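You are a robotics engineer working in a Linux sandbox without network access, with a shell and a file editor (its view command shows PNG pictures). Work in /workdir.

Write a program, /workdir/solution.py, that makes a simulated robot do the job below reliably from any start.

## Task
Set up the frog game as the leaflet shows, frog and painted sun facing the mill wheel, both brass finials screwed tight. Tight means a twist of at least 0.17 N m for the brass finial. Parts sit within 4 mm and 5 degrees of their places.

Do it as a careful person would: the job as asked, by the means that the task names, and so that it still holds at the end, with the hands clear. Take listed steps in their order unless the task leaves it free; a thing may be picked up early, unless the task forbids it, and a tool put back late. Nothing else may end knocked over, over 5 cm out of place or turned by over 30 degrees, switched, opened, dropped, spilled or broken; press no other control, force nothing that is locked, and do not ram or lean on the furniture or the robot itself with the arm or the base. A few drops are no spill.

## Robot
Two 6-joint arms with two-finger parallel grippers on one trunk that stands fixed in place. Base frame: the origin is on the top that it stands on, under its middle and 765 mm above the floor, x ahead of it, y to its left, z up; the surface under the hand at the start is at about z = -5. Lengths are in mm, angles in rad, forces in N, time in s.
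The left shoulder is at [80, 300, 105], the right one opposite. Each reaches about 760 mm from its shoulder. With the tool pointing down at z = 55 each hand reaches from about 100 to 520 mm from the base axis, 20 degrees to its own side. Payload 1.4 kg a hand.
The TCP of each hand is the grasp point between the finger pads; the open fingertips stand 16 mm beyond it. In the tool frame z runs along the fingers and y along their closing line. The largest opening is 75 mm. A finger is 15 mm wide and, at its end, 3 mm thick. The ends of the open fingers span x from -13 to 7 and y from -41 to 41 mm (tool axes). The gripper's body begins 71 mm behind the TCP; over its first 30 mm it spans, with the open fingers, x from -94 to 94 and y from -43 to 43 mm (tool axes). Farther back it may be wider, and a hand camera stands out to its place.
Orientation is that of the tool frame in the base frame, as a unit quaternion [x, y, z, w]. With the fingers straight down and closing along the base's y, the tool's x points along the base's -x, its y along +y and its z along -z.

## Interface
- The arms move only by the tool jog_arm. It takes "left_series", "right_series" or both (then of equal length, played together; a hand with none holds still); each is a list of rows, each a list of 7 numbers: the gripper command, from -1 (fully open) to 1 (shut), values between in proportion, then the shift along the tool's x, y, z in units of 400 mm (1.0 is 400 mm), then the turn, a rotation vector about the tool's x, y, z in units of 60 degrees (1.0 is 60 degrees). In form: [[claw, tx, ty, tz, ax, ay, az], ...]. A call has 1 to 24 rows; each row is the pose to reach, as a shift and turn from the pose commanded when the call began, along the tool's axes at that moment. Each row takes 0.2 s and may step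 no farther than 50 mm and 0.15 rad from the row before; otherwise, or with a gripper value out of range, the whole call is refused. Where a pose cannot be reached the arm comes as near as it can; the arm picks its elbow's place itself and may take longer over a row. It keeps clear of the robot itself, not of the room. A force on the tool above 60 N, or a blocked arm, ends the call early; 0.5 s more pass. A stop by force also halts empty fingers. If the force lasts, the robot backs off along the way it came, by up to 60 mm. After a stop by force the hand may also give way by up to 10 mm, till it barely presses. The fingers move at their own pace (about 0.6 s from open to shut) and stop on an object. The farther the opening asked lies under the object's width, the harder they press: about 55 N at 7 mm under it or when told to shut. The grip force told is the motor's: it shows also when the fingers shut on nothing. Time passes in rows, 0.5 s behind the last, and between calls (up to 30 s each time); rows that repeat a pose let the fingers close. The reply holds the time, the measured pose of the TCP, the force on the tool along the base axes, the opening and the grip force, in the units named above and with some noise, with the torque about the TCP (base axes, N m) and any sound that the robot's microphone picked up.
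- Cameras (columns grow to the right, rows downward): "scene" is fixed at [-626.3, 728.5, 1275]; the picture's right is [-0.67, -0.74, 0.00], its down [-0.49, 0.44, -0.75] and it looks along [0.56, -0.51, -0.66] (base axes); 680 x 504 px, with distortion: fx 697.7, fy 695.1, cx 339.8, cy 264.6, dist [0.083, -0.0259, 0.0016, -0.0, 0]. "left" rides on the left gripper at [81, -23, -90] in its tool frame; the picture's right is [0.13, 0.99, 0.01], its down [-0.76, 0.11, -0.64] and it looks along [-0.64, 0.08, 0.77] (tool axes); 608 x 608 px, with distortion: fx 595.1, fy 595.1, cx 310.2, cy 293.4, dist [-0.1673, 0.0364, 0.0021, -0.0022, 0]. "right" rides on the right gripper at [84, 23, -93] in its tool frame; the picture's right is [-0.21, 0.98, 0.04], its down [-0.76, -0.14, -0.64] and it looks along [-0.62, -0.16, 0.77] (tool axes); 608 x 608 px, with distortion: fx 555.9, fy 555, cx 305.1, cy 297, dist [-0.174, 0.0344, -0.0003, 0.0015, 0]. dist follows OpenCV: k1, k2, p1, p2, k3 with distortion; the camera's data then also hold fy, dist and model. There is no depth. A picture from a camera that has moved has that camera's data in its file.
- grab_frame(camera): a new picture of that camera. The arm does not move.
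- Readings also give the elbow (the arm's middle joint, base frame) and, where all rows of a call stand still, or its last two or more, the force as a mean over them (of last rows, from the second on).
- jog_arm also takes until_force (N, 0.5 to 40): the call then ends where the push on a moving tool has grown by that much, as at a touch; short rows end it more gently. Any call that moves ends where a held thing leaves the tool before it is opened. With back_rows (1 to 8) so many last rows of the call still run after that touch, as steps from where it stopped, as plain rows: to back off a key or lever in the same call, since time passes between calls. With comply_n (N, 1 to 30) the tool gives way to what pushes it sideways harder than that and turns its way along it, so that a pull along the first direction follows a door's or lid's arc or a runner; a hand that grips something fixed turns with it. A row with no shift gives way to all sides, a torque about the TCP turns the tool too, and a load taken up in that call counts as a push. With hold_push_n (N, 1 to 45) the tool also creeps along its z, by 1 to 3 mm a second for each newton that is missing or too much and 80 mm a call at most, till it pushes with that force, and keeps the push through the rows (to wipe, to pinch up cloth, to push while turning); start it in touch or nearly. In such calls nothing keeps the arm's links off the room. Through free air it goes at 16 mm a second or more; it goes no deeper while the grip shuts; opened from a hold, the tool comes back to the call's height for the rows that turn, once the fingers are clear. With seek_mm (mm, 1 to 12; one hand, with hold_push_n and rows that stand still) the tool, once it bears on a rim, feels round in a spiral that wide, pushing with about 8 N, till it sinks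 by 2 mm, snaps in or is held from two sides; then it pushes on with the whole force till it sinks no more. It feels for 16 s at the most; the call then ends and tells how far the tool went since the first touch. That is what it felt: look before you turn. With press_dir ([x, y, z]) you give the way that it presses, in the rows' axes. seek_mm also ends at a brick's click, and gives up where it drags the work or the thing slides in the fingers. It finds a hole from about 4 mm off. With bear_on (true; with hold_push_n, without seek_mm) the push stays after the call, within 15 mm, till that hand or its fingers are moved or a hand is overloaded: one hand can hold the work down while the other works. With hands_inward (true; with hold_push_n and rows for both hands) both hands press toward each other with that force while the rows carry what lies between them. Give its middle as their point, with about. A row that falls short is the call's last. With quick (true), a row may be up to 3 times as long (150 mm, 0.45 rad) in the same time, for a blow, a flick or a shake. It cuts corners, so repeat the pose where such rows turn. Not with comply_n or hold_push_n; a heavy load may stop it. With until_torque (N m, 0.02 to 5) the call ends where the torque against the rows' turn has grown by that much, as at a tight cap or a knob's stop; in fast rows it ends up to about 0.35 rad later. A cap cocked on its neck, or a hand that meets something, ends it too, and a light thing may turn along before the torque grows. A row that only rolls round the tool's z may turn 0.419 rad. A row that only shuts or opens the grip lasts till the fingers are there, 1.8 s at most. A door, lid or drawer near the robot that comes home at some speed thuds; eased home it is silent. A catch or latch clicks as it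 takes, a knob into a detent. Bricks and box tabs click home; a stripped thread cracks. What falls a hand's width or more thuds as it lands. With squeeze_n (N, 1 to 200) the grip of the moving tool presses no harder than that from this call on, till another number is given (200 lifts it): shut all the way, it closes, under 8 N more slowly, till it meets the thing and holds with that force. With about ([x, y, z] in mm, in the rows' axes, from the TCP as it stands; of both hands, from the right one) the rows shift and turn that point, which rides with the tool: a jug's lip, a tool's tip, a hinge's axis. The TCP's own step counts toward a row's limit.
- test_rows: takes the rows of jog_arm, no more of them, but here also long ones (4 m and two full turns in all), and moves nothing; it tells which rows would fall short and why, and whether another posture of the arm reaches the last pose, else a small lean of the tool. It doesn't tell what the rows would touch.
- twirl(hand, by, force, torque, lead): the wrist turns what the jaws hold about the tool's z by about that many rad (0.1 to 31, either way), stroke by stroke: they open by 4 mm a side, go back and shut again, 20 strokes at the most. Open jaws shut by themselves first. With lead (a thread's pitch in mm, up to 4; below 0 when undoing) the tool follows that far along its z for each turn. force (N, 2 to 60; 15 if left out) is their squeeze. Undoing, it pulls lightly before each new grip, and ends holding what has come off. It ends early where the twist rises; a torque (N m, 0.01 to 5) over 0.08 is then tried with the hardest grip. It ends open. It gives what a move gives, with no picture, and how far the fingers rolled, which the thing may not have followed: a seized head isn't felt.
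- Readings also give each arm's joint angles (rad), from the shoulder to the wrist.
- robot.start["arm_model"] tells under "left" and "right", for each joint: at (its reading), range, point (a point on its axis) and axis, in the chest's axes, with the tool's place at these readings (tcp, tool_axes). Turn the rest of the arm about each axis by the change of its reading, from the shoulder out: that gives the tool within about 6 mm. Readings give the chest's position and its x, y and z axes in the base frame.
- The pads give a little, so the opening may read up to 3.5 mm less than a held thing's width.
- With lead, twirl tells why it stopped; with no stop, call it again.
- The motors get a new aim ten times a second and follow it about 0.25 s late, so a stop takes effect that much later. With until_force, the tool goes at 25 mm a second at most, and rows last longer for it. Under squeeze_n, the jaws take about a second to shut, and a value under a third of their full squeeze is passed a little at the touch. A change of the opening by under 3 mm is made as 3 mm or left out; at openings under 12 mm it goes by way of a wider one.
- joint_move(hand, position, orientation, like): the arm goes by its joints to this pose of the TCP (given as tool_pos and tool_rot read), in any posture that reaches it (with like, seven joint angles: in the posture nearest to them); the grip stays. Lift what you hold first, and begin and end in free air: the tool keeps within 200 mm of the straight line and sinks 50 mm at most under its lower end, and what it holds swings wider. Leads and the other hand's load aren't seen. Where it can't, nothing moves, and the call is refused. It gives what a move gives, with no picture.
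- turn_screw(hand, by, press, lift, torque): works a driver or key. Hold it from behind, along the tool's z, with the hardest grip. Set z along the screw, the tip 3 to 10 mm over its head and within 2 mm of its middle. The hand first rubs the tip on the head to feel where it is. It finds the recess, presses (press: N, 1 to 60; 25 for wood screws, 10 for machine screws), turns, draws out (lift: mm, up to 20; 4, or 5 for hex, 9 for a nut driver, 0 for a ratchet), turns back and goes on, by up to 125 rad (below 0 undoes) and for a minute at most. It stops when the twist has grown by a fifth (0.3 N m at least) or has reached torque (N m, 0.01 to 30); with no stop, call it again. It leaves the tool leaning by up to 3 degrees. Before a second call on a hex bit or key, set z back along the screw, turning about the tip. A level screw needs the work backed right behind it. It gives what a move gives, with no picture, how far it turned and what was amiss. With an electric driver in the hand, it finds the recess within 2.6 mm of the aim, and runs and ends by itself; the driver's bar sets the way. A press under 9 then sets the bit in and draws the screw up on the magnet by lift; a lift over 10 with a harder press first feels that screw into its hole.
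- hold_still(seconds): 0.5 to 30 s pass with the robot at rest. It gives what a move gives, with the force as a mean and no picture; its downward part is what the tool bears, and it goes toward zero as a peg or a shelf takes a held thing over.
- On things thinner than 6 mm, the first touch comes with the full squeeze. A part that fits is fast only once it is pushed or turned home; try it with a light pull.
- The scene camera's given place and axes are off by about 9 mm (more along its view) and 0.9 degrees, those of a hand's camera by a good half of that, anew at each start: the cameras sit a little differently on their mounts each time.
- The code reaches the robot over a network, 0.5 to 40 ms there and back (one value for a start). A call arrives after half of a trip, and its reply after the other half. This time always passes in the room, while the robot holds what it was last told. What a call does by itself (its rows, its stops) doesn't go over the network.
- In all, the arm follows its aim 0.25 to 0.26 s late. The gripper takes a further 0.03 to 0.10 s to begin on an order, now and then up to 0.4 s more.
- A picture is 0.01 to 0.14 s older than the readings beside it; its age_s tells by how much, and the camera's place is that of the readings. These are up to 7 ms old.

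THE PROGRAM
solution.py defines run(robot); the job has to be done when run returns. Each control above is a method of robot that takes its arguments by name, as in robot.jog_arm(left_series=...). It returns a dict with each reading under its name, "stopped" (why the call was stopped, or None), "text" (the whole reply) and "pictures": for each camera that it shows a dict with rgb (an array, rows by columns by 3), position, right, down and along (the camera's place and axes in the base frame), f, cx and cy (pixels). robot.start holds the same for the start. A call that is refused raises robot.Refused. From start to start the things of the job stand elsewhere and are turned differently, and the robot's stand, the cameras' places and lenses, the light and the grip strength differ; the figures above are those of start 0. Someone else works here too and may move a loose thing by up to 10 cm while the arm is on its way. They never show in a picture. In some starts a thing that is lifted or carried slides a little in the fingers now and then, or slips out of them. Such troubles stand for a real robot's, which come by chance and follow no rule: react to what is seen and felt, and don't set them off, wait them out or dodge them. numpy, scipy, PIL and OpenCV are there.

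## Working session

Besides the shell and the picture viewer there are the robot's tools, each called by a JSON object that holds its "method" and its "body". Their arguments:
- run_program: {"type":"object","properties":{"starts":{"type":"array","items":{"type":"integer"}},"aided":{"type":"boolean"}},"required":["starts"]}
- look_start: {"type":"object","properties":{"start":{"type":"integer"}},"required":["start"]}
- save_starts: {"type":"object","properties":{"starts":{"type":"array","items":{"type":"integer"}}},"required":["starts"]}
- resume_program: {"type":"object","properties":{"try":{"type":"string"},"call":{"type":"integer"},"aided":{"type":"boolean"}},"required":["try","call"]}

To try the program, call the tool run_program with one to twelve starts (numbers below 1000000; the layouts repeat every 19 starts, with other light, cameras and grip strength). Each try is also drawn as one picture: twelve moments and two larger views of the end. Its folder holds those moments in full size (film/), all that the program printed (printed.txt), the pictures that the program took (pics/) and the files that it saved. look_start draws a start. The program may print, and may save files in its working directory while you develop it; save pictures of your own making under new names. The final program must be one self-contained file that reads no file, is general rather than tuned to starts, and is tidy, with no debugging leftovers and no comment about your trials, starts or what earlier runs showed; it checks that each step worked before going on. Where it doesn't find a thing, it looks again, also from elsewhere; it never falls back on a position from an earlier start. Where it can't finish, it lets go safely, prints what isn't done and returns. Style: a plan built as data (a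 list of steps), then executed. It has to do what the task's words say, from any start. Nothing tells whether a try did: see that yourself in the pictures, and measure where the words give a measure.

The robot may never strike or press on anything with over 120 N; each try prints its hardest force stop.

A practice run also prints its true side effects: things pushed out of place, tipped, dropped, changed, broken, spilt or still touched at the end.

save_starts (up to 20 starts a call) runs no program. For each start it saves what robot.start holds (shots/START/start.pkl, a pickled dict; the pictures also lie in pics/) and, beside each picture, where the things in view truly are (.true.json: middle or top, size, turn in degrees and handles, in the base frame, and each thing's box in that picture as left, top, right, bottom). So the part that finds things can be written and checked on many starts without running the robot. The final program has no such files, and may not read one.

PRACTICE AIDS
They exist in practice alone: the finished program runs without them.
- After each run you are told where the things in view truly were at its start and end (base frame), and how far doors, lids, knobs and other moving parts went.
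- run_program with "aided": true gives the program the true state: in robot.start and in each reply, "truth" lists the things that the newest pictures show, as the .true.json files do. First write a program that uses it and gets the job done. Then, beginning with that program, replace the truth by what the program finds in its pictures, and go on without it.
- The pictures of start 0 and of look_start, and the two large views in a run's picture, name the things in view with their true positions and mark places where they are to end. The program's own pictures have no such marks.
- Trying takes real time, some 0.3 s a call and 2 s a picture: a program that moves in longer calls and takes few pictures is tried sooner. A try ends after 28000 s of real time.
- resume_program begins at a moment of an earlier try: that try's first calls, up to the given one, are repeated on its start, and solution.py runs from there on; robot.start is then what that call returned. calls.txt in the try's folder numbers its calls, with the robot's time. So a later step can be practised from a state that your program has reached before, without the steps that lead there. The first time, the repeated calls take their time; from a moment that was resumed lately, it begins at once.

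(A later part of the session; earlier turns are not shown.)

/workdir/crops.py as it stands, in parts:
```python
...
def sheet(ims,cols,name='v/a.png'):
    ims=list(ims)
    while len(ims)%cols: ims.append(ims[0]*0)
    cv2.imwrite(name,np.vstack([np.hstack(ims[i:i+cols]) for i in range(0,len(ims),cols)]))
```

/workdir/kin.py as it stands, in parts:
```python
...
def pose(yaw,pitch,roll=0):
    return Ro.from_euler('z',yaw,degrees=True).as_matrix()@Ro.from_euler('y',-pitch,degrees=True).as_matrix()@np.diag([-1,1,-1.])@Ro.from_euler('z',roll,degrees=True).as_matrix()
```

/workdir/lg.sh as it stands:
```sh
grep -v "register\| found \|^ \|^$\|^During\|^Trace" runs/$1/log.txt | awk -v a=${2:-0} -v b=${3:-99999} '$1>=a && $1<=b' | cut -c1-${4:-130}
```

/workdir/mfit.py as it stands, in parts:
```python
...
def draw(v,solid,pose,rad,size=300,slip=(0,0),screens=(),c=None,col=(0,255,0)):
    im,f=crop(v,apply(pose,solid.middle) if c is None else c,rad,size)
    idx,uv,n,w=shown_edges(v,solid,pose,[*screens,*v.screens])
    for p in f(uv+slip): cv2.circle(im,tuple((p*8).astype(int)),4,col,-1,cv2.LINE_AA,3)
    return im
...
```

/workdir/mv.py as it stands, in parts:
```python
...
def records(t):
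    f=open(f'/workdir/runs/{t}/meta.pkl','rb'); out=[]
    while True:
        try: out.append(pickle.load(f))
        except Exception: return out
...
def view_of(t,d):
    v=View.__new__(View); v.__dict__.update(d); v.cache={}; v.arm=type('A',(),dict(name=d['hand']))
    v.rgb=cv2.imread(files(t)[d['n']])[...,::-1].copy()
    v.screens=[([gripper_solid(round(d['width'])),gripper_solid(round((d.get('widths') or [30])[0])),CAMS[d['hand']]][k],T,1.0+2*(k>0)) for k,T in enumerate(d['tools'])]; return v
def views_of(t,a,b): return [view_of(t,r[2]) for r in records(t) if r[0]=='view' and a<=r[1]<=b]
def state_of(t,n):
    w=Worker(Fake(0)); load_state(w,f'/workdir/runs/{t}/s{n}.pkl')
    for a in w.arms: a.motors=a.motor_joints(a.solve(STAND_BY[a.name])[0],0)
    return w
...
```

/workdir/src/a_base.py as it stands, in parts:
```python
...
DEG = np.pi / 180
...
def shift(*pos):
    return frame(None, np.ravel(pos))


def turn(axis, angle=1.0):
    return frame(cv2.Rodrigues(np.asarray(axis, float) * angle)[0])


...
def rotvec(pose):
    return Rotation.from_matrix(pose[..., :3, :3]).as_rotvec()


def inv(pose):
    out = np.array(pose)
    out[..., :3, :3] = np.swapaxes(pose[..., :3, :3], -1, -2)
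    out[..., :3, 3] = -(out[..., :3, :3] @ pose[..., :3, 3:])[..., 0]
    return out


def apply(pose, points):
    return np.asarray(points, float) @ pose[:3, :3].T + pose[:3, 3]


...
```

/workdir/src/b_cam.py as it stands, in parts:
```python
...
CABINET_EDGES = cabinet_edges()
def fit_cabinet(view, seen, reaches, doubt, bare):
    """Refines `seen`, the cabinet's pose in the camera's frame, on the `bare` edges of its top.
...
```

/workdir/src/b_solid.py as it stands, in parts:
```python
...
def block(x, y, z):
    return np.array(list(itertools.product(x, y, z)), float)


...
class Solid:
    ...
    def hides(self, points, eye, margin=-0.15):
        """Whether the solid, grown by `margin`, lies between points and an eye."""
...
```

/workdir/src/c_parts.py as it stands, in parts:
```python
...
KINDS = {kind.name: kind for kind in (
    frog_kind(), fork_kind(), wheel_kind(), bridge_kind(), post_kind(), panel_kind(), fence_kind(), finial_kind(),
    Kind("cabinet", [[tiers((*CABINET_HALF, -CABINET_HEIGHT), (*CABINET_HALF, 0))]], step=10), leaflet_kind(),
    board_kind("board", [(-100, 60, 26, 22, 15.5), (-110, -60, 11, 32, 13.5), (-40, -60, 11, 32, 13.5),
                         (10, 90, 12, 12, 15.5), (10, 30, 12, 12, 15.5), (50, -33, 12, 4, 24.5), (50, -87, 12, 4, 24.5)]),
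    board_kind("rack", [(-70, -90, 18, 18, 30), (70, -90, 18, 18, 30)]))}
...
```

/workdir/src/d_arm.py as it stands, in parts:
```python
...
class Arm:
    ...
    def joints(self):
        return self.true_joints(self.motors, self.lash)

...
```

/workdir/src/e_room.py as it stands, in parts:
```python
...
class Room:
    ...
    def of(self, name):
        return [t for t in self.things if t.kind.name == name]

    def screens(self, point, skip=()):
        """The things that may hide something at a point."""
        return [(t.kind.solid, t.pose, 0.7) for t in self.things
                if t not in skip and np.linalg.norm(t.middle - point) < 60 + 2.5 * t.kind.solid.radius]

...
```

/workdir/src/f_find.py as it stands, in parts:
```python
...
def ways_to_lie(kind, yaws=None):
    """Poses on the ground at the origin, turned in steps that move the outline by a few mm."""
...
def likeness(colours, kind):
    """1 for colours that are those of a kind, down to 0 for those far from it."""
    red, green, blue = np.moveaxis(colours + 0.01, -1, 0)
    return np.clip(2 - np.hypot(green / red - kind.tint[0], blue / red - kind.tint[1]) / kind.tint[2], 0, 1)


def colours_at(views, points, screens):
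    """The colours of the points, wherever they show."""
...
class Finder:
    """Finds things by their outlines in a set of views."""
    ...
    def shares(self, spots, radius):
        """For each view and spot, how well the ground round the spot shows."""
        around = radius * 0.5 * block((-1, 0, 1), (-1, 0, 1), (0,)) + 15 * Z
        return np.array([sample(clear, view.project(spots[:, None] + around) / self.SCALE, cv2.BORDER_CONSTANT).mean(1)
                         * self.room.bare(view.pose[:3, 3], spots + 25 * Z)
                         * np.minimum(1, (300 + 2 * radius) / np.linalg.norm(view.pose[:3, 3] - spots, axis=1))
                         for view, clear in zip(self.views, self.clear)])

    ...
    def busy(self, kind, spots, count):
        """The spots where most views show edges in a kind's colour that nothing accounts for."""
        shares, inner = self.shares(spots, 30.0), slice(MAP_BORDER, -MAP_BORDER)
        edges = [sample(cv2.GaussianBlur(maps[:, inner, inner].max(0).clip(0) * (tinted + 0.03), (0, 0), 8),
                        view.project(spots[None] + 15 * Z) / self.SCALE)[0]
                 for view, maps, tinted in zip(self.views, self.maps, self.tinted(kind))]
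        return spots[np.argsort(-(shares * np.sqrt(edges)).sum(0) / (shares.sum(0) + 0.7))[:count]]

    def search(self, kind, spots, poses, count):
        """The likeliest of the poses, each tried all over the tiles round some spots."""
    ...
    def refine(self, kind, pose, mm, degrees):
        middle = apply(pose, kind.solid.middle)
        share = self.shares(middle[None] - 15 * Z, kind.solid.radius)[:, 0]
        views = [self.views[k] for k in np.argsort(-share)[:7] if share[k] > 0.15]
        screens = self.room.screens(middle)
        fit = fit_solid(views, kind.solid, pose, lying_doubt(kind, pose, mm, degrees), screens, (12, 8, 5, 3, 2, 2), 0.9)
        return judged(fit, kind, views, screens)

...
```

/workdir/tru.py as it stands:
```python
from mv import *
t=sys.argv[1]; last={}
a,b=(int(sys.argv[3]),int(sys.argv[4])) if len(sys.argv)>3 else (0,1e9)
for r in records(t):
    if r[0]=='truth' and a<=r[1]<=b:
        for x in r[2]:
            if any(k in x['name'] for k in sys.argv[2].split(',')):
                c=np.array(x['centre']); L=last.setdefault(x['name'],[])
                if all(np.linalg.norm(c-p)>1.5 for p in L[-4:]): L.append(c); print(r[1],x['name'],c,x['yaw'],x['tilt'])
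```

View /workdir/v/a.png

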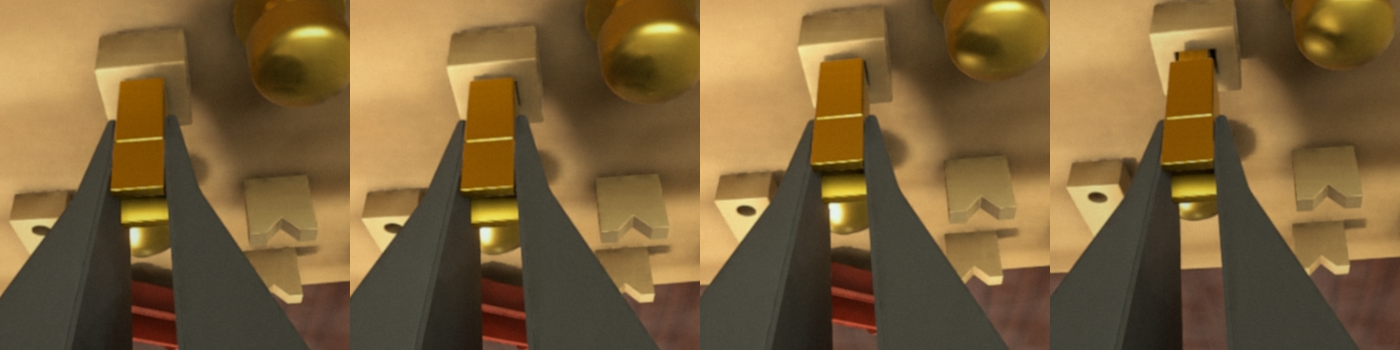

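```bash
cd /workdir && ls runs/047_start42/*.pkl | tr '\n' ' '; cat > t57.py <<'E'
from mv import *
t='047_start42'; w=state_of(t,257); room=w.room
V=views_of(t,70,257); print(len(V))
F=Finder(room,V); K=KINDS['fork']; B=room.of('board')[0].pose
spots=room.spots(room.of('board')[0].middle,310)
P=B@shift(10,30,15.5)@turn(Z,-9*DEG); print(P[:3,3])
b=F.busy(K,spots,200); print('rank',np.argmin(np.linalg.norm(b[:,:2]-P[:2,3],axis=1)),len(b))
for p in F.search(K,b[:40],ways_to_lie(K),10):
    f=F.refine(K,p,3,6); print(p[:3,3],p[2,2].round(2),'%.2f %.2f %d'%(f.weight,f.score,f.shown))
f=F.refine(K,P,3,6); print('true',f.weight,f.score,f.shown,f.pose[:3,3])
m=apply(P,K.solid.middle); share=F.shares(m[None]-15*Z,K.solid.radius)[:,0]; views=[V[k] for k in np.argsort(-share)[:7] if share[k]>.15]; print(np.sort(share)[::-1][:7])
c=np.median(colours_at(views,apply(f.pose,K.core),room.screens(m)),0); print(c,c/c[0],likeness(c,K))
sheet([draw(v,K.solid,f.pose,45,210,s) for v,s in zip(views,f.slips)],7)
E
python3 t57.py
```

```text
runs/047_start42/meta.pkl runs/047_start42/s257.pkl runs/047_start42/s294.pkl runs/047_start42/s323.pkl runs/047_start42/s342.pkl runs/047_start42/s376.pkl 75
[ 286.6  -553.23   22.98]
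rank 43 177
[ 392.13 -886.91    7.92] 0.37 0.22 0.23 1097
[ 415.05 -881.92    7.94] 0.0 0.20 0.20 1265
[ 255.72 -369.25   17.94] -0.29 0.19 0.24 149
[ 291.08 -863.63   15.84] -0.29 0.23 0.24 1012
[ 311.09 -866.51   15.84] -0.29 0.24 0.25 1205
[ 252.72 -390.11   17.94] -0.29 0.16 0.20 173
[ 347.43 -832.47   15.84] -0.29 0.15 0.16 1094
[ 349.58 -868.55    7.94] 0.0 0.15 0.16 1295
[ 251.72 -397.39    7.92] 0.37 0.26 0.28 448
[ 355.4  -871.08    5.74] 0.0 0.14 0.14 1251
true 0.7251390128336442 0.7588424484365858 860.6113885557186 [ 286.96 -553.43   21.77]
[1. 1. 1. 1. 1. 1. 1.]
[0.5  0.25 0.  ] [1.   0.49 0.01] 1.0
```

```bash
cd /workdir && cat > t58.py <<'E'
import pickle,glob,numpy as np,os
for d in sorted(glob.glob('runs/0*')):
    if not os.path.exists(d+'/log.txt'): continue
    L=open(d+'/log.txt').read().split('\n')
    ev=[l[:60] for l in L if 'is not where' in l or 'has moved' in l or 'slipped' in l or 'CABINET' in l or 'has slid' in l]
    n=[l.split()[0] for l in L if l[:1].isdigit()]
    if n and int(n[-1])>250 and int(n[0])<100: print(d[5:],n[-1],'; '.join(e.replace('the ','').replace('is not where it was','gone').replace('has slipped out of fingers','slipped').replace('LOST ','').replace('AGAIN ','').replace(' in fingers','') for e in ev[:5]))
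E
python3 t58.py | cut -c1-170
```

```text
033_start0 634 313 CABINET MOVED 8.56 0.34; 319 CABINET MOVED 10.15 0.14; 327 CABINET MOVED 9.75 0.26; 358 CABINET MOVED 9.66 0.21; 366 CABINET MOVED 10.10 0.23
033_start10 435 224 fork gone; 246 fork gone; 383 fork gone; 401 fork gone
033_start3 455 332 fork gone;     raise Lost(thing, "gone"); <run_path>.Lost: fork gone
035_start0 617 
035_start10 638 
039_start19 1311 735 panel gone; 852 panel gone; 1031 panel gone
039_start21 1680 762 fence gone; 964 CABINET (0.57 0.00); 1125 CABINET (0.35 0.00); 1185 CABINET (0.43 0.00); 1248 CABINET (0.52 0.00)
039_start22 1459 849 CABINET (1.17 0.00); 970 CABINET (0.76 0.00); 1066 CABINET (0.41 0.00); 1225 CABINET (0.99 0.00); 1384 CABINET (0.72 0.00)
039_start25 517 377 CABINET (0.49 0.00); 428 CABINET (0.82 0.00); 480 CABINET (0.44 0.00)
039_start27 555 206 CABINET (80.39 0.00)
043_start25 1565 679 panel gone
043_start26 1123 296 TROUBLE frog has moved; 304 frog gone; 403 CABINET (1.64 0.00); 572 CABINET (3.05 0.00); 668 wheel gone
043_start27 1376 702 CABINET (0.56 0.00); 876 fence gone; 1011 CABINET (0.56 0.00); 1108 CABINET (0.92 0.00); 1227 CABINET (0.08 0.00)
043_start28 1283 208 CABINET (30.15 0.00); 957 CABINET (0.76 0.00); 1083 CABINET (0.65 0.00); 1138 CABINET (0.71 0.00); 1273 CABINET (0.79 0.00)
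043_start30 1797 583 panel slipped; 617 panel slipped; 670 CABINET (0.87 0.00); 709 fence gone
043_start32 418 218 fork slipped
043_start35 1393 460 bridge gone; 1009 CABINET (0.61 0.00); 1154 CABINET (0.43 0.00); 1223 CABINET (0.80 0.00); 1384 CABINET (0.44 0.00)
043_start38 1306 351 CABINET (0.59 0.00); 776 CABINET (0.45 0.00); 917 finial slipped; 980 CABINET (0.78 0.00); 1116 CABINET (0.81 0.00)
047_start39 1112 771 CABINET (125.77 0.29); 771 cabinet has moved; 868 fork gone; 999 fork gone
047_start42 380 
047_start43 1232 
047_start48 1780 586 post gone; 1032 CABINET (131.87 0.45); 1032 cabinet has moved; 1076 post gone; 1440 post gone
047_start49 1285 
047_start50 1245 
047_start52 416 377 wheel has slid
047_start53 1583 284 fork has slid; 386 bridge gone; 470 bridge slipped; 887 CABINET (5.17 0.02); 887 cabinet has moved
047_start55 1285 348 wheel has slid; 404 bridge has slid
047_start56 1291 453 bridge has slid
```

```bash
cd /workdir && cat > t59.py <<'E'
from mv import *
import re,collections
D=collections.defaultdict(list)
for t in [d[5:] for d in sorted(glob.glob('runs/04[37]_*'))]:
    ex={int(l.split()[0]):l for l in open(f'runs/{t}/log.txt') if '  examine' in l}
    for r in records(t):
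        if r[0]=='fit' and r[1] in ex and len(r[2])==3:
            _,n,Dv,name,pose,slips,score,things=r; K=KINDS[name]
            if float(ex[n].split()[3])<.33: continue
            try: V=[view_of(t,d) for d in Dv]
            except Exception: continue
            c=colours_at(V,apply(pose,K.core),[]); m=np.median(c,0); lk=float(likeness(m,K)); D[name].append((*((m+.01)/(m[0]+.01))[1:],lk))
            if lk<.8: print(t,n,name,'w',ex[n].split()[3],'score %.2f like %.2f'%(score,lk),m)
    records.cache_clear()
for k,L in D.items(): print(k,KINDS[k].tint,len(L),np.percentile(np.array(L)[:,:2],[2,50,98],axis=0).T.ravel())
E
timeout 550 python3 t59.py
```

```text
043_start26 875 bridge w 0.40 score 0.42 like 0.75 [0.32 0.2  0.14]
043_start30 430 bridge w 0.63 score 0.67 like 0.68 [0.31 0.17 0.14]
047_start39 1111 fork w 0.45 score 0.51 like 0.59 [0.33 0.21 0.1 ]
047_start48 586 post w 0.45 score 0.46 like 0.00 [0.29 0.24 0.17]
047_start48 1549 post w 0.48 score 0.49 like 0.00 [0.34 0.33 0.15]
047_start53 646 post w 0.89 score 0.91 like 0.73 [0.27 0.21 0.12]
047_start56 161 frog w 0.51 score 0.53 like 0.75 [0.53 0.3  0.06]
frog (0.73, 0.22, 0.15) 44 [0.59 0.68 0.75 0.14 0.19 0.31]
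fork (0.6, 0.1, 0.17) 49 [0.51 0.61 0.69 0.03 0.08 0.21]
wheel (0.34, 0.22, 0.18) 22 [0.24 0.34 0.41 0.12 0.21 0.35]
bridge (0.9, 0.8, 0.35) 55 [0.63 0.84 0.97 0.47 0.73 0.87]
post (0.62, 0.3, 0.18) 38 [0.53 0.62 0.87 0.2  0.3  0.5 ]
panel (1, 1, 9) 14 [0.76 0.82 0.88 0.54 0.59 0.66]
fence (1, 1, 9) 20 [0.26 0.33 0.39 0.08 0.18 0.28]
finial (0.72, 0.18, 0.17) 66 [0.61 0.69 0.78 0.1  0.18 0.23]
```

```bash
cd /workdir && sh lg.sh 047_start53 815 1010 120 | grep -v "locate\|hover" | head -60; python3 tru.py 047_start53 "side fence,cabinet" 815 1010
```

```text
817     mark right 0.88 168.86 [3.7 0.6 -0.0]
817     mark left 0.64 448.39 [-4.3 -1.2 1.8]
822     mark right 0.85 166.80 [4.9 0.4 -0.6]
822     mark left 0.63 452.58 [-4.2 -1.9 1.1]
827     mark right 0.83 166.66 [5.1 0.7 -0.4]
827     mark left 0.65 452.16 [-4.1 -1.8 1.4]
832     mark right 0.82 167.80 [5.3 1.2 -0.2]
832     mark left 0.64 456.64 [-3.9 -1.7 1.5]
836   dip [-1.0 -0.3 5.0]
837   shaken [-0.9 0.6 5.1]
838   shaken [0.9 0.5 5.3]
839   shaken [0.9 0.5 5.3]
844     mark right 0.78 172.25 [6.2 1.9 -0.5]
844     mark left 0.60 453.90 [-1.8 -2.1 0.9]
849     mark right 0.72 167.64 [5.8 2.9 0.0]
849     mark left 0.55 428.16 [-1.3 -2.7 0.5]
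854     mark right 0.65 172.35 [5.7 3.4 0.6]
854     mark left 0.55 376.50 [0.5 -0.4 1.7]
859     mark right 0.62 176.38 [5.2 3.6 0.5]
859     mark left 0.53 372.72 [0.6 -0.6 1.4]
864     mark right 0.63 175.57 [5.2 3.6 0.4]
864     mark left 0.51 379.79 [0.7 -0.6 1.6]
868   dip [-1.0 -0.0 5.5]
869   shaken [10.7 0.9 5.5]
870   shaken [11.3 2.0 5.6]
871   shaken [11.3 2.0 5.6]
872 AGAIN the fence finds no way into its seat
887   cabinet (8.07 0.03) (6.01 0.02)
887 CABINET (5.17 0.02)
887 AGAIN the cabinet has moved
900   cabinet (7.09 0.01) (7.97 0.02)
900 CABINET (1.62 0.01)
900 AGAIN the cabinet has moved
909   cabinet (8.39 0.01) (4.88 0.00)
910     mark right 0.65 177.59 [4.8 2.9 -1.2]
910 AGAIN the fence has slid in the fingers
920   cabinet (9.43 0.01) (4.08 0.00)
921     mark right 0.67 176.12 [3.4 2.4 -0.3]
928     mark right 0.65 161.16 [3.9 2.4 -0.7]
932   dip [0.2 -0.1 -8.4]
933   slide 6.00 [0.9 0.2 -0.6]
934   slide 6.00 [2.2 -0.6 0.3]
935   slide 6.00 [1.8 0.4 0.2]
936   slide 6.00 [0.9 -0.5 0.8]
943   cabinet (7.74 0.05) (8.53 0.00)
943 CABINET (4.86 0.02)
943 AGAIN the cabinet has moved
954   cabinet (5.31 0.01) (4.04 0.02)
955     mark right 0.77 135.81 [4.2 -0.0 -0.5]
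962     mark right 0.88 128.63 [3.7 -2.0 -0.5]
967     mark right 0.88 113.62 [3.5 -1.8 -0.5]
971     mark right 0.87 113.66 [3.4 -2.2 -0.4]
975   dip [-1.1 0.2 -7.2]
976   slide 6.00 [1.0 -0.1 0.1]
977   slide 6.00 [1.1 0.2 0.2]
978   slide 6.00 [0.6 0.1 -0.7]
979   slide 6.00 [0.3 0.6 -0.7]
986   cabinet (6.54 0.03) (5.50 0.01)
998   dip [0.6 0.1 0.5]
999   shaken [0.9 0.1 0.5]
816 frog game cabinet [ 451. -294.   23.] -87.0 0
816 side fence [318.  47.  56.] -86.0 0
816 side fence [ 483. -420.  187.] -86.0 6
821 side fence [ 484. -419.  188.] -87.0 5
831 side fence [ 485. -418.  189.] -87.0 5
843 side fence [ 487. -418.  189.] -86.0 5
844 side fence [318.  47.  56.] -86.0 0
853 frog game cabinet [ 453. -294.   23.] -86.0 0
853 side fence [ 490. -417.  189.] -86.0 5
880 frog game cabinet [ 464. -292.   23.] -85.0 0
880 side fence [ 481. -416.  181.] -86.0 5
895 side fence [ 490. -418.  187.] -84.0 6
906 side fence [ 492. -417.  185.] -84.0 5
909 side fence [318.  47.  56.] -86.0 0
917 side fence [ 478. -415.  194.] -85.0 6
927 side fence [ 491. -415.  192.] -85.0 6
939 side fence [ 497. -414.  116.] -85.0 0
950 side fence [ 485. -412.  196.] -84.0 6
954 side fence [318.  47.  56.] -86.0 0
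966 side fence [ 491. -417.  191.] -84.0 7
982 side fence [ 497. -416.  114.] -84.0 0
993 side fence [ 497. -415.  111.] -84.0 0
1007 side fence [ 495. -417.  113.] -84.0 0
1008 side fence [318.  47.  56.] -86.0 0
```

```bash
cd /workdir && awk '$1>=808 && $1<=1020' runs/047_start53/log.txt | grep "register left\|locate 3\|hover\|lowered\|sits\|dip" | cut -c1-110 | awk '!($2=="register" && $6<1)' | head -70; python3 mv.py 047_start53 370 832 v880-887 v939-943 v982-986
```

```text
813     register left False 41 127 [4.9 -5.5 3.2]
813   hover [-8.9 1.6 5.7] [-1.5 0.0 -0.7]
817     register left False 39 127 [5.5 -5.6 3.0]
817   hover [-1.8 -1.5 0.9] [-0.2 -0.8 0.1]
822     register left False 36 127 [5.5 -5.8 3.0]
822   hover [-2.2 -1.3 1.3] [-0.3 -0.1 -0.4]
827     register left False 35 127 [7.0 -6.4 2.4]
827   hover [-2.1 -0.6 0.8] [-0.0 0.0 -0.3]
832     register left False 42 127 [4.4 -5.3 3.3]
832   hover [-2.1 -0.5 0.8] [-0.1 0.2 -0.6]
836   dip [-1.0 -0.3 5.0]
844     register left False 42 127 [4.6 -5.8 3.0]
844   hover [-1.9 -0.4 1.4] [-0.0 -0.0 -0.4]
849     register left False 48 127 [0.4 -4.7 4.0]
849   hover [-1.9 -0.3 1.8] [1.0 -0.1 -0.6]
854     register left False 55 127 [-3.3 -4.0 4.8]
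854   hover [-1.6 -0.2 1.2] [-0.4 -0.1 -0.1]
859     register left False 55 127 [-3.7 -3.8 4.9]
859   hover [-1.5 -0.2 1.4] [-0.5 0.0 -0.3]
864     register left False 56 127 [-3.6 -3.8 4.8]
864   hover [-1.5 -0.3 1.4] [-0.4 -0.1 -0.2]
868   dip [-1.0 -0.0 5.5]
880     register left False 150 152 [6.8 -1.1 4.3]
883     register left False 42 172 [2.5 -1.0 1.0]
883     register left True 103 213 [91.1 1.5 1.0]
887     register left False 207 219 [3.1 -2.2 4.7]
895     register left False 139 148 [-4.5 -0.8 5.4]
898     register left False 61 190 [6.5 -0.3 1.7]
898     register left True 50 180 [2.0 -7.6 -5.7]
900     register left False 157 270 [7.7 0.7 1.7]
906     register left False 175 192 [8.2 0.8 1.6]
909     register left False 264 279 [4.4 0.9 1.9]
910    locate 3 [0.1, 0.1, 0.1] 0.19 1037 [-1.3 0.2 1.9] [-0.3 2.9 -0.2] 0.03
917     register left False 176 192 [9.2 0.9 1.7]
920     register left False 273 287 [3.7 0.6 1.7]
921    locate 3 [0.1, 0.1, 0.1] 0.74 1064 [-0.2 0.7 0.2] [0.1 0.2 -0.0] 0.24
928     register left False 197 213 [8.2 0.6 2.1]
928   hover [0.1 -0.4 -0.1] [-0.3 -0.4 0.1]
932   dip [0.2 -0.1 -8.4]
939     register left False 136 351 [1.2 4.3 6.4]
939     register left True 142 350 [0.2 3.6 6.8]
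943     register left False 164 172 [8.4 0.8 0.9]
950     register left False 175 185 [4.7 -1.7 1.8]
954     register left False 273 288 [-2.6 -1.4 2.7]
955    locate 3 [0.1, 0.1, 0.1] 0.81 1078 [5.4 2.9 1.6] [-0.3 0.6 0.4] 0.96
962     register left False 186 195 [4.0 -1.7 2.1]
962   hover [0.8 1.7 -0.9] [-0.0 0.1 0.1]
967     register left False 188 195 [4.0 -1.7 2.1]
967   hover [-0.6 -0.3 -0.3] [-0.0 -0.0 0.0]
971     register left False 186 195 [4.0 -1.7 2.1]
971   hover [-0.2 -0.1 -0.7] [-0.0 -0.1 0.1]
975   dip [-1.1 0.2 -7.2]
982     register left False 134 350 [-1.5 1.3 5.8]
982     register left True 150 350 [-1.7 1.2 6.2]
986     register left False 177 194 [5.3 -0.8 1.3]
987    locate 3 [0.1, 0.1, 1.5] 0.69 955 [1.2 -1.3 -0.5] [-0.4 -0.2 -0.3] 7.49
994     register left False 141 314 [-2.0 2.3 6.5]
994   hover [-0.0 0.4 -1.2] [-0.0 0.4 -0.1]
998   dip [0.6 0.1 0.5]
1008     register left False 142 326 [-2.0 2.1 6.4]
1008   hover [-1.3 -1.2 0.3] [0.1 -0.1 0.1]
1012     register left False 139 320 [-2.1 2.6 6.7]
1012   hover [1.1 0.7 -0.5] [-0.2 -0.1 -0.0]
1015     register left False 132 319 [-2.0 2.3 6.4]
1015   hover [0.1 -0.2 -1.1] [-0.3 -0.3 0.1]
1019   dip [0.5 0.7 -6.9]
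```

View /workdir/v/a.png

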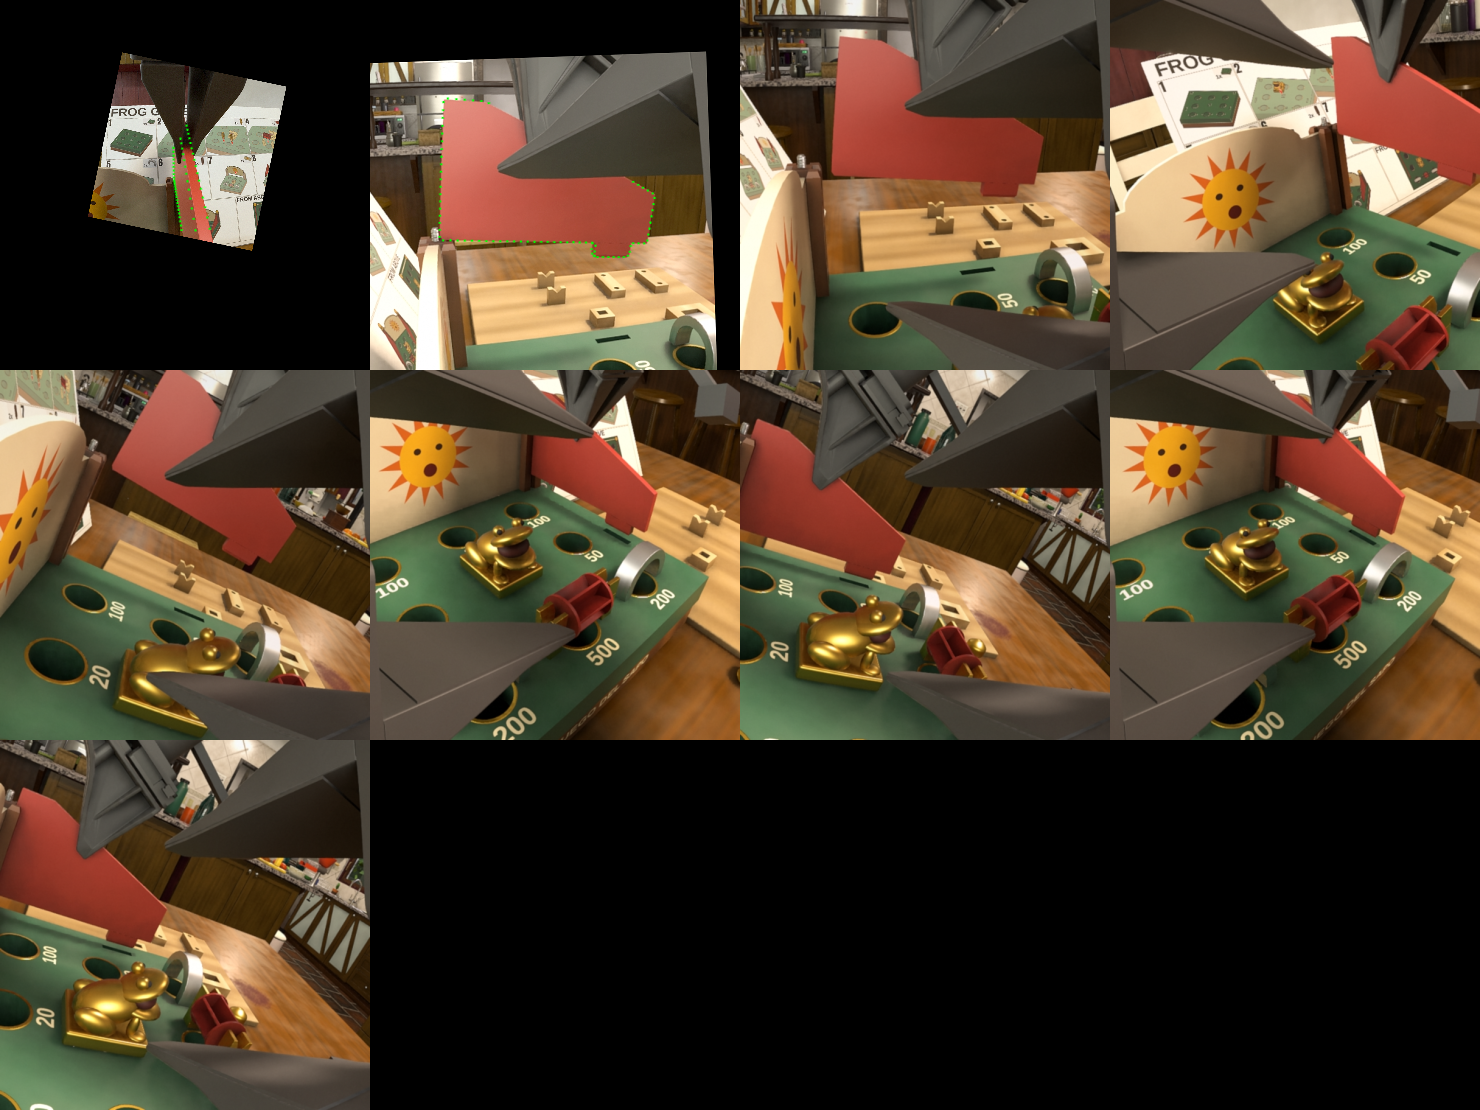

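```bash
cd /workdir && sed -n '/^CABINET_H/,$p' src/b_cam.py; awk '$1>=795 && $1<=810' runs/047_start53/log.txt | cut -c1-120
```

```text
CABINET_HALF = (127.0, 142.0)
CABINET_HEIGHT = 62.0
RINGS = [(-85, -80), (-85, 0), (-85, 80), (-10, -80), (-10, 80), (65, -80), (65, 0), (65, 80)]


def cabinet_edges():
    """Points on the edges of the top, their outward normals and their kind."""
    rows = []

    def circle(x, y, r, z, count, kind):
        for a in np.arange(count) * 2 * np.pi / count:
            rows.append((x + r * np.cos(a), y + r * np.sin(a), z, np.cos(a), np.sin(a), 0, kind))

    def oblong(x, y, a, b, count, kind):
        for side, u in itertools.product((-1, 1), (np.arange(count) + 0.5) / count * 1.6 - 0.8):
            rows.append((x + u * a, y + side * b, 0, 0, side, 0, kind))
            rows.append((x + side * a, y + u * b, 0, side, 0, 0, kind))

    for x, y in RINGS:
        circle(x, y, 19.3, 0, 28, 1)
        circle(x, y, 16.7, 0.35, 28, 2)
    oblong(0, 0, 12.05, 8.1, 7, 0)
    for side in (-1, 1):
        oblong(-85, 27 * side, 5.1, 4.1, 4, 0)
        oblong(-30, 125 * side, 15.85, 3.35, 6, 0)
        oblong(110, 125 * side, 8.05, 8.05, 6, 0)
        for y in (56, 104):
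            circle(-85, y * side, 3.2, 0, 10, 0)
    oblong(0, 0, *CABINET_HALF, 40, 3)
    rows = np.array(rows, float)
    return rows[:, :3], rows[:, 3:6], rows[:, 6].astype(int)


CABINET_EDGES = cabinet_edges()


def fit_cabinet(view, seen, reaches, doubt, bare):
    """Refines `seen`, the cabinet's pose in the camera's frame, on the `bare` edges of its top.

    The camera may be off by `doubt` (mm, rad).  Gives the pose, the count of edge points
    that agree and the count in view.
    """
    points, outward, kind = CABINET_EDGES
    prior, first, off = np.diag(np.repeat(doubt, 3) ** -2.0), seen, np.zeros(6)
    for reach in reaches:
        local = apply(seen, points)
        uv, normal = pixel_normals(view, local, np.cross(Z, outward) @ seen[:3, :3].T, outward @ seen[:3, :3].T)
        shown = view.inside(uv) & (local[:, 2] > 30) & bare
        offsets = np.arange(-reach - 1, reach + 1.01, 0.5)
        line = sample(view.image, uv[:, None] + offsets[None, :, None] * normal[:, None])
        step, level = line[:, 2:] - line[:, :-2], line[:, 1:-1].mean(2) + 0.15
        strength = np.choose(kind[:, None], [step[..., 1], 0.6 * step[..., 1] - step[..., 0], step[..., 0],
                                             np.linalg.norm(step, axis=2)]).clip(0)
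        found, height, i = peak(strength, offsets[1:-1], np.exp(-0.8 * (offsets[1:-1] / reach) ** 2))
        trust = np.clip(height / level[np.arange(len(i)), i] / 0.08, 0, 1) ** 2 * shown
        target = uv + found[:, None] * normal
        for _ in range(3):
            local = apply(seen, points)
            miss = ((view.pixels(local) - target) * normal).sum(1) * shown
            jac = pose_jacobian(view, local, normal) * shown[:, None]
            weight = trust / (1 + (4 * miss / reach) ** 2) * 2 / reach
            off = off - np.linalg.solve((jac.T * weight) @ jac + prior, (jac.T * weight) @ miss + prior @ off)
            seen = twist(off) @ first
    return seen, (trust * (np.abs(miss) < 0.9)).sum(), shown.sum()


def green_patch(view, level):
    """The middle of the green patch that is most like the cabinet's top, or None."""
    grid = np.stack(np.meshgrid(np.arange(100, 700, 4.0), np.arange(-600, 300, 4.0), [level]), -1)[:, :, 0]
    r, g, b = np.moveaxis(sample(view.image, view.project(grid), cv2.BORDER_CONSTANT), -1, 0)
    green = np.clip((g - np.maximum(r, b)) / (g + 0.05) / 0.06, 0, 1)
    share = cv2.GaussianBlur(cv2.blur(green, (64, 71), borderType=cv2.BORDER_CONSTANT), (0, 0), 3)
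    return grid.reshape(-1, 3)[share.argmax()] if share.max() > 0.1 else None


def guess_cabinet(view, seen, span=230):
    """Poses of the cabinet that fit the dark score holes, given only a rough pose `seen`."""
    ticks = np.arange(-span, span, 1.0)
    local = apply(seen, np.stack([*np.meshgrid(ticks, ticks), np.zeros((len(ticks),) * 2)], -1))
    uv = view.pixels(local)
    uv[local[..., 2] < 40] = -9
    flat = np.log(sample(view.image[..., 1], uv, cv2.BORDER_CONSTANT) + 0.06)
    soft = cv2.GaussianBlur(flat, (0, 0), 3)
    around = np.sort([np.roll(soft, (int(25 * np.sin(a)), int(25 * np.cos(a))), (0, 1))
                      for a in np.arange(12) * np.pi / 6], 0)
    dark = around[2] - cv2.GaussianBlur(flat, (0, 0), 5)
    spots = np.argwhere((dark == cv2.dilate(dark, np.ones((31, 31)))) & (dark > 0.2))
    spots = spots[np.argsort(-dark[tuple(spots.T)])[:12]]
    holes = spots[:, 1] - span + 1j * (spots[:, 0] - span)
    model = np.array([x + 1j * y for x, y in RINGS])
    matches = set()
    for (i, j), (a, b) in itertools.product(itertools.combinations(range(len(holes)), 2),
                                            itertools.permutations(range(len(model)), 2)):
        ratio = (holes[i] - holes[j]) / (model[a] - model[b])
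        if abs(np.log(ratio)) < 0.4:
            apart = np.abs((ratio * (model - model[a]) + holes[i])[:, None] - holes)
            matches.add(tuple((m, apart[m].argmin()) for m in range(len(model)) if apart[m].min() < 18))
    guesses = []
    for match in sorted(matches, key=lambda m: (-len(m), m))[:8]:
        points = np.array([(*RINGS[m], 0) for m, _ in match])
        target = np.array([uv[tuple(spots[h])] for _, h in match])

        def misses(v):
            return np.r_[(view.pixels(apply(seen @ twist(v), points)) - target).ravel() / 2, v[:3] / 60, v[3:] / 0.1]

        guesses.append(seen @ twist(least_squares(misses, np.zeros(6)).x))
    return guesses

799     register left False 136 149 [-7.5 -2.6 4.3]
803     register left False 165 174 [-0.5 -2.8 1.1]
803   cabinet (9.06 0.01) (3.07 0.01)
804     register right False 0 0 [-0.0 0.0 0.0]
804     mark right 0.91 174.24 [3.2 -0.1 -1.3]
804    locate 3 [0.1, 0.1, 0.1] 0.77 897 [-1.3 0.6 1.9] [-0.2 -0.3 0.0] 0.13
```

```bash
cd /workdir && cat > t60.py <<'E'
from mv import *
import os
def states(t): return sorted(int(f[1:-4]) for f in os.listdir('runs/'+t) if f[0]=='s' and f.endswith('.pkl'))
def bare_of(w,view,placed):
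    eye=view.pose[:3,3]
    points, shown = apply(placed, CABINET_EDGES[0]), np.ones(len(CABINET_EDGES[0]), bool)
    things = [(t.kind.solid, t.pose if t.seat is None else placed @ t.seat, 0) for t in w.room.things[1:]]
    for solid, pose, _ in view.screens + things:
        shown[shown] = ~solid.hides(apply(inv(pose), points[shown]), apply(inv(pose), eye), 1.5)
    return shown
if __name__=='__main__':
  for t in sys.argv[1:]:
    S=states(t); cur=None; lastq=None; tot=0
    for l in open(f'runs/{t}/log.txt'):
        p=l.split()
        if len(p)>5 and p[1]=='register' and p[3]=='False':
            n,ag,sh=int(p[0]),int(p[4]),int(p[5]); tot+=1
            if sh<80 or ag>.7*sh: continue
            V=[v for v in views_of(t,n-8,n) if v.arm.name==p[2]]
            if not V: continue
            v=V[-1]
            if lastq is not None and np.abs(v.joints-lastq).max()<.05: continue
            lastq=v.joints; s=max(x for x in S if x<=n)
            if s!=cur: w=state_of(t,s); cur=s
            cab=w.cabinet.pose; seen=inv(v.pose)@cab; B=bare_of(w,v,cab); t0=time.time()
            fits=[fit_cabinet(v,turn(o,DEG)@seen,(10,6,4,3,2,2),(6,1.2*DEG),B) for o in block((-3,-1.5,0,1.5,3),(-3,-1.5,0,1.5,3),(-2.5,0,2.5))]
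            f=max(fits,key=lambda f:f[1]); D=f[0]@inv(seen)
            print(t[-2:],n,p[2],ag,sh,'->',int(f[1]),f[2],'n',sum(g[1]>.95*f[1] for g in fits),D[:3,3].round(0),(rotvec(D)/DEG).round(1),(inv(cab)@v.pose@f[0])[:3,3].round(0),v.joints.round(1),'%.1fs'%(time.time()-t0))
    print(t,tot)
E
timeout 570 python3 t60.py 047_start53 047_start43 047_start50 047_start55 047_start56 047_start49
```

```text
53 283 left 59 399 -> 296 407 n 6 [-15.   4.   2.] [-0.  -0.   0.3] [-14.  -1.   5.] [-0.7  0.8  0.6  1.4  0.6  1. ] 1.2s
53 357 left 106 448 -> 437 476 n 8 [-4. 13.  7.] [ 0.  -0.1  0.3] [-14.  -2.   4.] [-0.7  0.8  0.6  1.3  0.5  1.8] 1.2s
53 433 right 22 348 -> 28 341 n 3 [ 0. -1.  4.] [-3.2  2.8 -2.4] [2. 4. 9.] [-0.5 -0.6  2.8 -0.3 -0.5 -0.3] 1.2s
53 451 right 24 334 -> 30 303 n 2 [-3.  2.  1.] [-2.6  3.3  0.9] [-5.  8. 15.] [-0.7 -0.7  2.9 -0.2 -0.7 -0.4] 1.2s
53 538 right 182 380 -> 213 420 n 3 [1. 5. 3.] [3.7 3.  0.2] [ 8. 14. -6.] [ 0.5 -0.6  2.7 -0.   0.4  0.2] 1.2s
53 567 right 181 350 -> 224 433 n 4 [-3.  2.  3.] [0.9 1.6 0.4] [5. 4. 0.] [ 0.6 -0.8  2.8  0.1  0.4  0.2] 1.3s
53 813 left 41 127 -> 106 127 n 7 [5. 9. 6.] [-1.2  0.5  0.2] [-13.  -5.   4.] [-0.9  1.2  0.4  0.4  0.   2. ] 1.3s
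53 883 left 42 172 -> 174 195 n 7 [-6.  4. 12.] [-1.4  0.2 -0.9] [16. -1.  1.] [-0.8  0.7  1.1  0.2  0.4 -1.4] 1.4s
53 900 left 157 270 -> 255 287 n 4 [-5.  2. 11.] [-1.4  0.2 -0.8] [15. -1.  1.] [-0.8  0.5  1.5 -0.   0.4 -1.4] 1.4s
53 939 left 136 351 -> 319 356 n 3 [-9.  5.  9.] [-1.2 -0.2 -1.1] [16. -1.  1.] [-0.8  0.7  1.3  0.1  0.6 -1.6] 1.4s
047_start53 225
43 487 right 230 444 -> 231 442 n 3 [1. 1. 0.] [ 0.  -0.1  0.1] [0. 1. 1.] [ 0.8 -0.2  2.4  0.1  0.7  0.5] 1.3s
43 504 right 159 374 -> 173 385 n 4 [1. 5. 2.] [3.3 3.3 0.4] [ 6. 17. -6.] [ 0.9 -0.3  2.5  0.2  0.8  0.6] 1.2s
047_start43 137
047_start50 171
55 404 right 15 344 -> 53 335 n 2 [-3. -6.  2.] [-5.5  2.5  3. ] [-2.  7. 18.] [-0.4 -0.8  2.9 -0.1 -0.3 -0.1] 1.2s
55 414 right 15 379 -> 19 437 n 1 [-0. -2.  5.] [-3.7 -3.1 -0.7] [  8. -12.  15.] [-0.4 -0.8  2.9 -0.1 -0.3 -0.2] 1.3s
55 436 right 18 373 -> 27 377 n 2 [ 1. -2.  0.] [-3.9 -0.2  0.4] [-1.  1. 15.] [-0.4 -1.1  3.   0.  -0.3 -0.3] 1.3s
55 490 right 215 398 -> 215 400 n 3 [-1.  0.  1.] [0.  0.4 0.1] [1. 1. 0.] [ 0.6 -0.5  2.6  0.1  0.6  0.4] 1.2s
55 497 right 172 385 -> 223 422 n 3 [-3.  4.  5.] [3.6 3.2 0.6] [ 8. 10. -8.] [ 0.6 -0.5  2.6  0.   0.6  0.4] 1.2s
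55 515 right 154 374 -> 193 380 n 4 [-1.  4.  4.] [2.7 3.6 0.8] [ 9. 15. -6.] [ 0.7 -0.6  2.7  0.2  0.7  0.4] 1.3s
047_start55 183
56 402 right 125 312 -> 170 312 n 9 [ 5. -0.  3.] [0.8 1.  0.2] [ 2.  8. -1.] [-0.3 -0.6  2.8 -0.3 -0.3 -0.1] 1.3s
56 425 right 15 277 -> 157 287 n 7 [  0. -10.  -1.] [-5.3 -1.9 -0.1] [ 4. -9. 12.] [-0.4 -0.7  2.9 -0.2 -0.4 -0.2] 1.3s
56 453 right 206 296 -> 218 332 n 6 [-0.  0.  1.] [-0.   0.2  0.1] [1. 0. 0.] [ 0.6 -0.4  2.6 -0.   0.4  0.3] 1.3s
56 526 right 193 374 -> 192 374 n 3 [-0. -0.  1.] [-0.   0.3  0.1] [1. 1. 0.] [ 0.6 -0.6  2.7  0.1  0.5  0.3] 1.3s
047_start56 166
49 427 right 194 305 -> 201 319 n 9 [ 1. -0.  1.] [-0.2 -0.1 -0.2] [1. 0. 0.] [-0.  -0.7  2.8  0.1 -0.  -0. ] 1.3s
49 446 right 50 257 -> 148 311 n 2 [3. 9. 5.] [ 4.5 -3.3 -1.7] [  5. -11. -10.] [-0.  -0.9  2.8  0.2 -0.  -0. ] 1.3s
047_start49 182
```

```bash
cd /workdir && python3 tru.py 047_start53 cabinet; cat > t61.py <<'E'
from t60 import *
for t in sys.argv[1:]:
    rows=[]; last=None
    VV={r[1]:r[2] for r in records(t) if r[0]=='view'}
    for l in open(f'runs/{t}/log.txt'):
        p=l.replace('[',' ').replace(']',' ').split()
        if len(p)>5 and p[1]=='register' and p[2]=='left' and int(p[0]) in VV and VV[int(p[0])]['hand']=='left' and 100<int(p[0])<830:
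            q=VV[int(p[0])]['joints']; e=np.array(p[6:9],float)
            if last is not None and np.abs(q-last).max()<.05: continue
            last=q; rows.append((q[2],int(p[0]),p[4],p[5],e,q))
    for r in sorted(rows,key=lambda r:r[0])[:22]: print(t[-2:],*r[1:])
E
python3 t61.py 047_start53; grep "calibrated\|fingers l" runs/047_start53/log.txt; python3 -c "
import pickle,numpy as np
np.set_printoptions(precision=2,suppress=True)
import glob
s=pickle.load(open(sorted(glob.glob('/workdir/runs/047_start53/s*.pkl'))[0],'rb'))
for a in s['arms'].values(): print(a['offset']*57.3,a['sag']*57.3,a['play']*57.3,a['stand'][:3,3])"
```

```text
7 frog game cabinet [ 449. -294.   23.] -86.0 0
566 frog game cabinet [ 451. -294.   23.] -87.0 0
853 frog game cabinet [ 453. -294.   23.] -86.0 0
880 frog game cabinet [ 464. -292.   23.] -85.0 0
53 813 41 127 [ 4.9 -5.5  3.2] [-0.93  1.19  0.42  0.38  0.04  1.96]
53 799 136 149 [-7.5 -2.6  4.3] [-0.93  1.14  0.54  0.33  0.05  1.96]
53 357 106 448 [-5.4 -2.7  3.7] [-0.73  0.81  0.57  1.3   0.49  1.81]
53 283 59 399 [-3.8 -6.1  2.9] [-0.66  0.84  0.58  1.45  0.65  1.01]
53 430 516 545 [-3.9  1.5  2.1] [-0.74  0.6   0.75  1.24  0.8  -1.14]
53 440 517 544 [-5.8  0.2  1.6] [-0.73  0.6   0.76  1.24  0.8  -1.15]
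53 178 526 564 [-3.4 -0.4  2.4] [-0.73  0.73  0.79  1.07  0.34  1.58]
53 239 486 531 [-4.8 -1.1  1.8] [-0.77  0.73  0.8   1.12  0.47  1.38]
53 432 349 398 [0.8 0.2 1.5] [-1.2   0.61  1.03  0.88 -0.13 -0.14]
53 722 287 299 [3.3 0.3 0.8] [-0.89  0.52  1.08  0.66  0.09 -1.46]
53 601 351 375 [ 2.  -0.9  1.5] [-0.67  0.62  1.08  0.59  0.27  1.73]
53 803 165 174 [-0.5 -2.8  1.1] [-0.84  0.73  1.12  0.19  0.39 -1.38]
53 731 299 326 [ 2.5 -1.6  1.3] [-0.51  0.65  1.2   0.4   0.92 -1.04]
53 610 219 233 [ 2.2 -2.2  1.8] [-0.81  0.81  1.2   0.02  0.42 -1.36]
53 598 229 239 [ 2.  -2.2  1.5] [-0.81  0.82  1.21  0.02  0.41 -1.37]
53 720 305 329 [ 2.5 -1.8  1.5] [-0.51  0.65  1.22  0.4   0.92 -1.03]
53 293 393 480 [ 2.1  0.9 -0.2] [-0.72  0.47  1.23  0.98  0.5   1.05]
53 280 530 596 [ 1.1 -0.3 -0.2] [-0.65  0.51  1.27  0.9   0.85 -0.65]
53 290 542 603 [ 0.  -0.9 -0.2] [-0.65  0.51  1.29  0.89  0.85 -0.65]
53 302 540 595 [ 1.3 -0.5 -0.1] [-0.65  0.51  1.29  0.89  0.85 -0.65]
53 667 252 306 [ 2.1 -1.1  1.1] [-0.55  0.44  1.29  0.83  0.29  1.13]
53 188 548 579 [ 0.8 -1.2  0.3] [-0.7   0.51  1.31  0.63  0.65 -0.98]
30 fingers left 0.79 [3.7 -4.8 -1.6] [-0.2 -0.4 0.0]
63 calibrated 24 0.56 13.86
[-4.05  0.13  0.18  3.38 -1.62  1.99] [0.   0.04 0.05 0.19 0.44 0.06] [0.   0.25 0.1  0.09 0.09 0.03] [  61.41 -299.64  104.52]
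[-3.06 -0.02 -0.4  -5.79  0.34 -1.19] [0.   0.03 0.02 0.24 0.8  0.07] [0.   0.25 0.1  0.11 0.11 0.04] [ 58.59 299.64 105.28]
```

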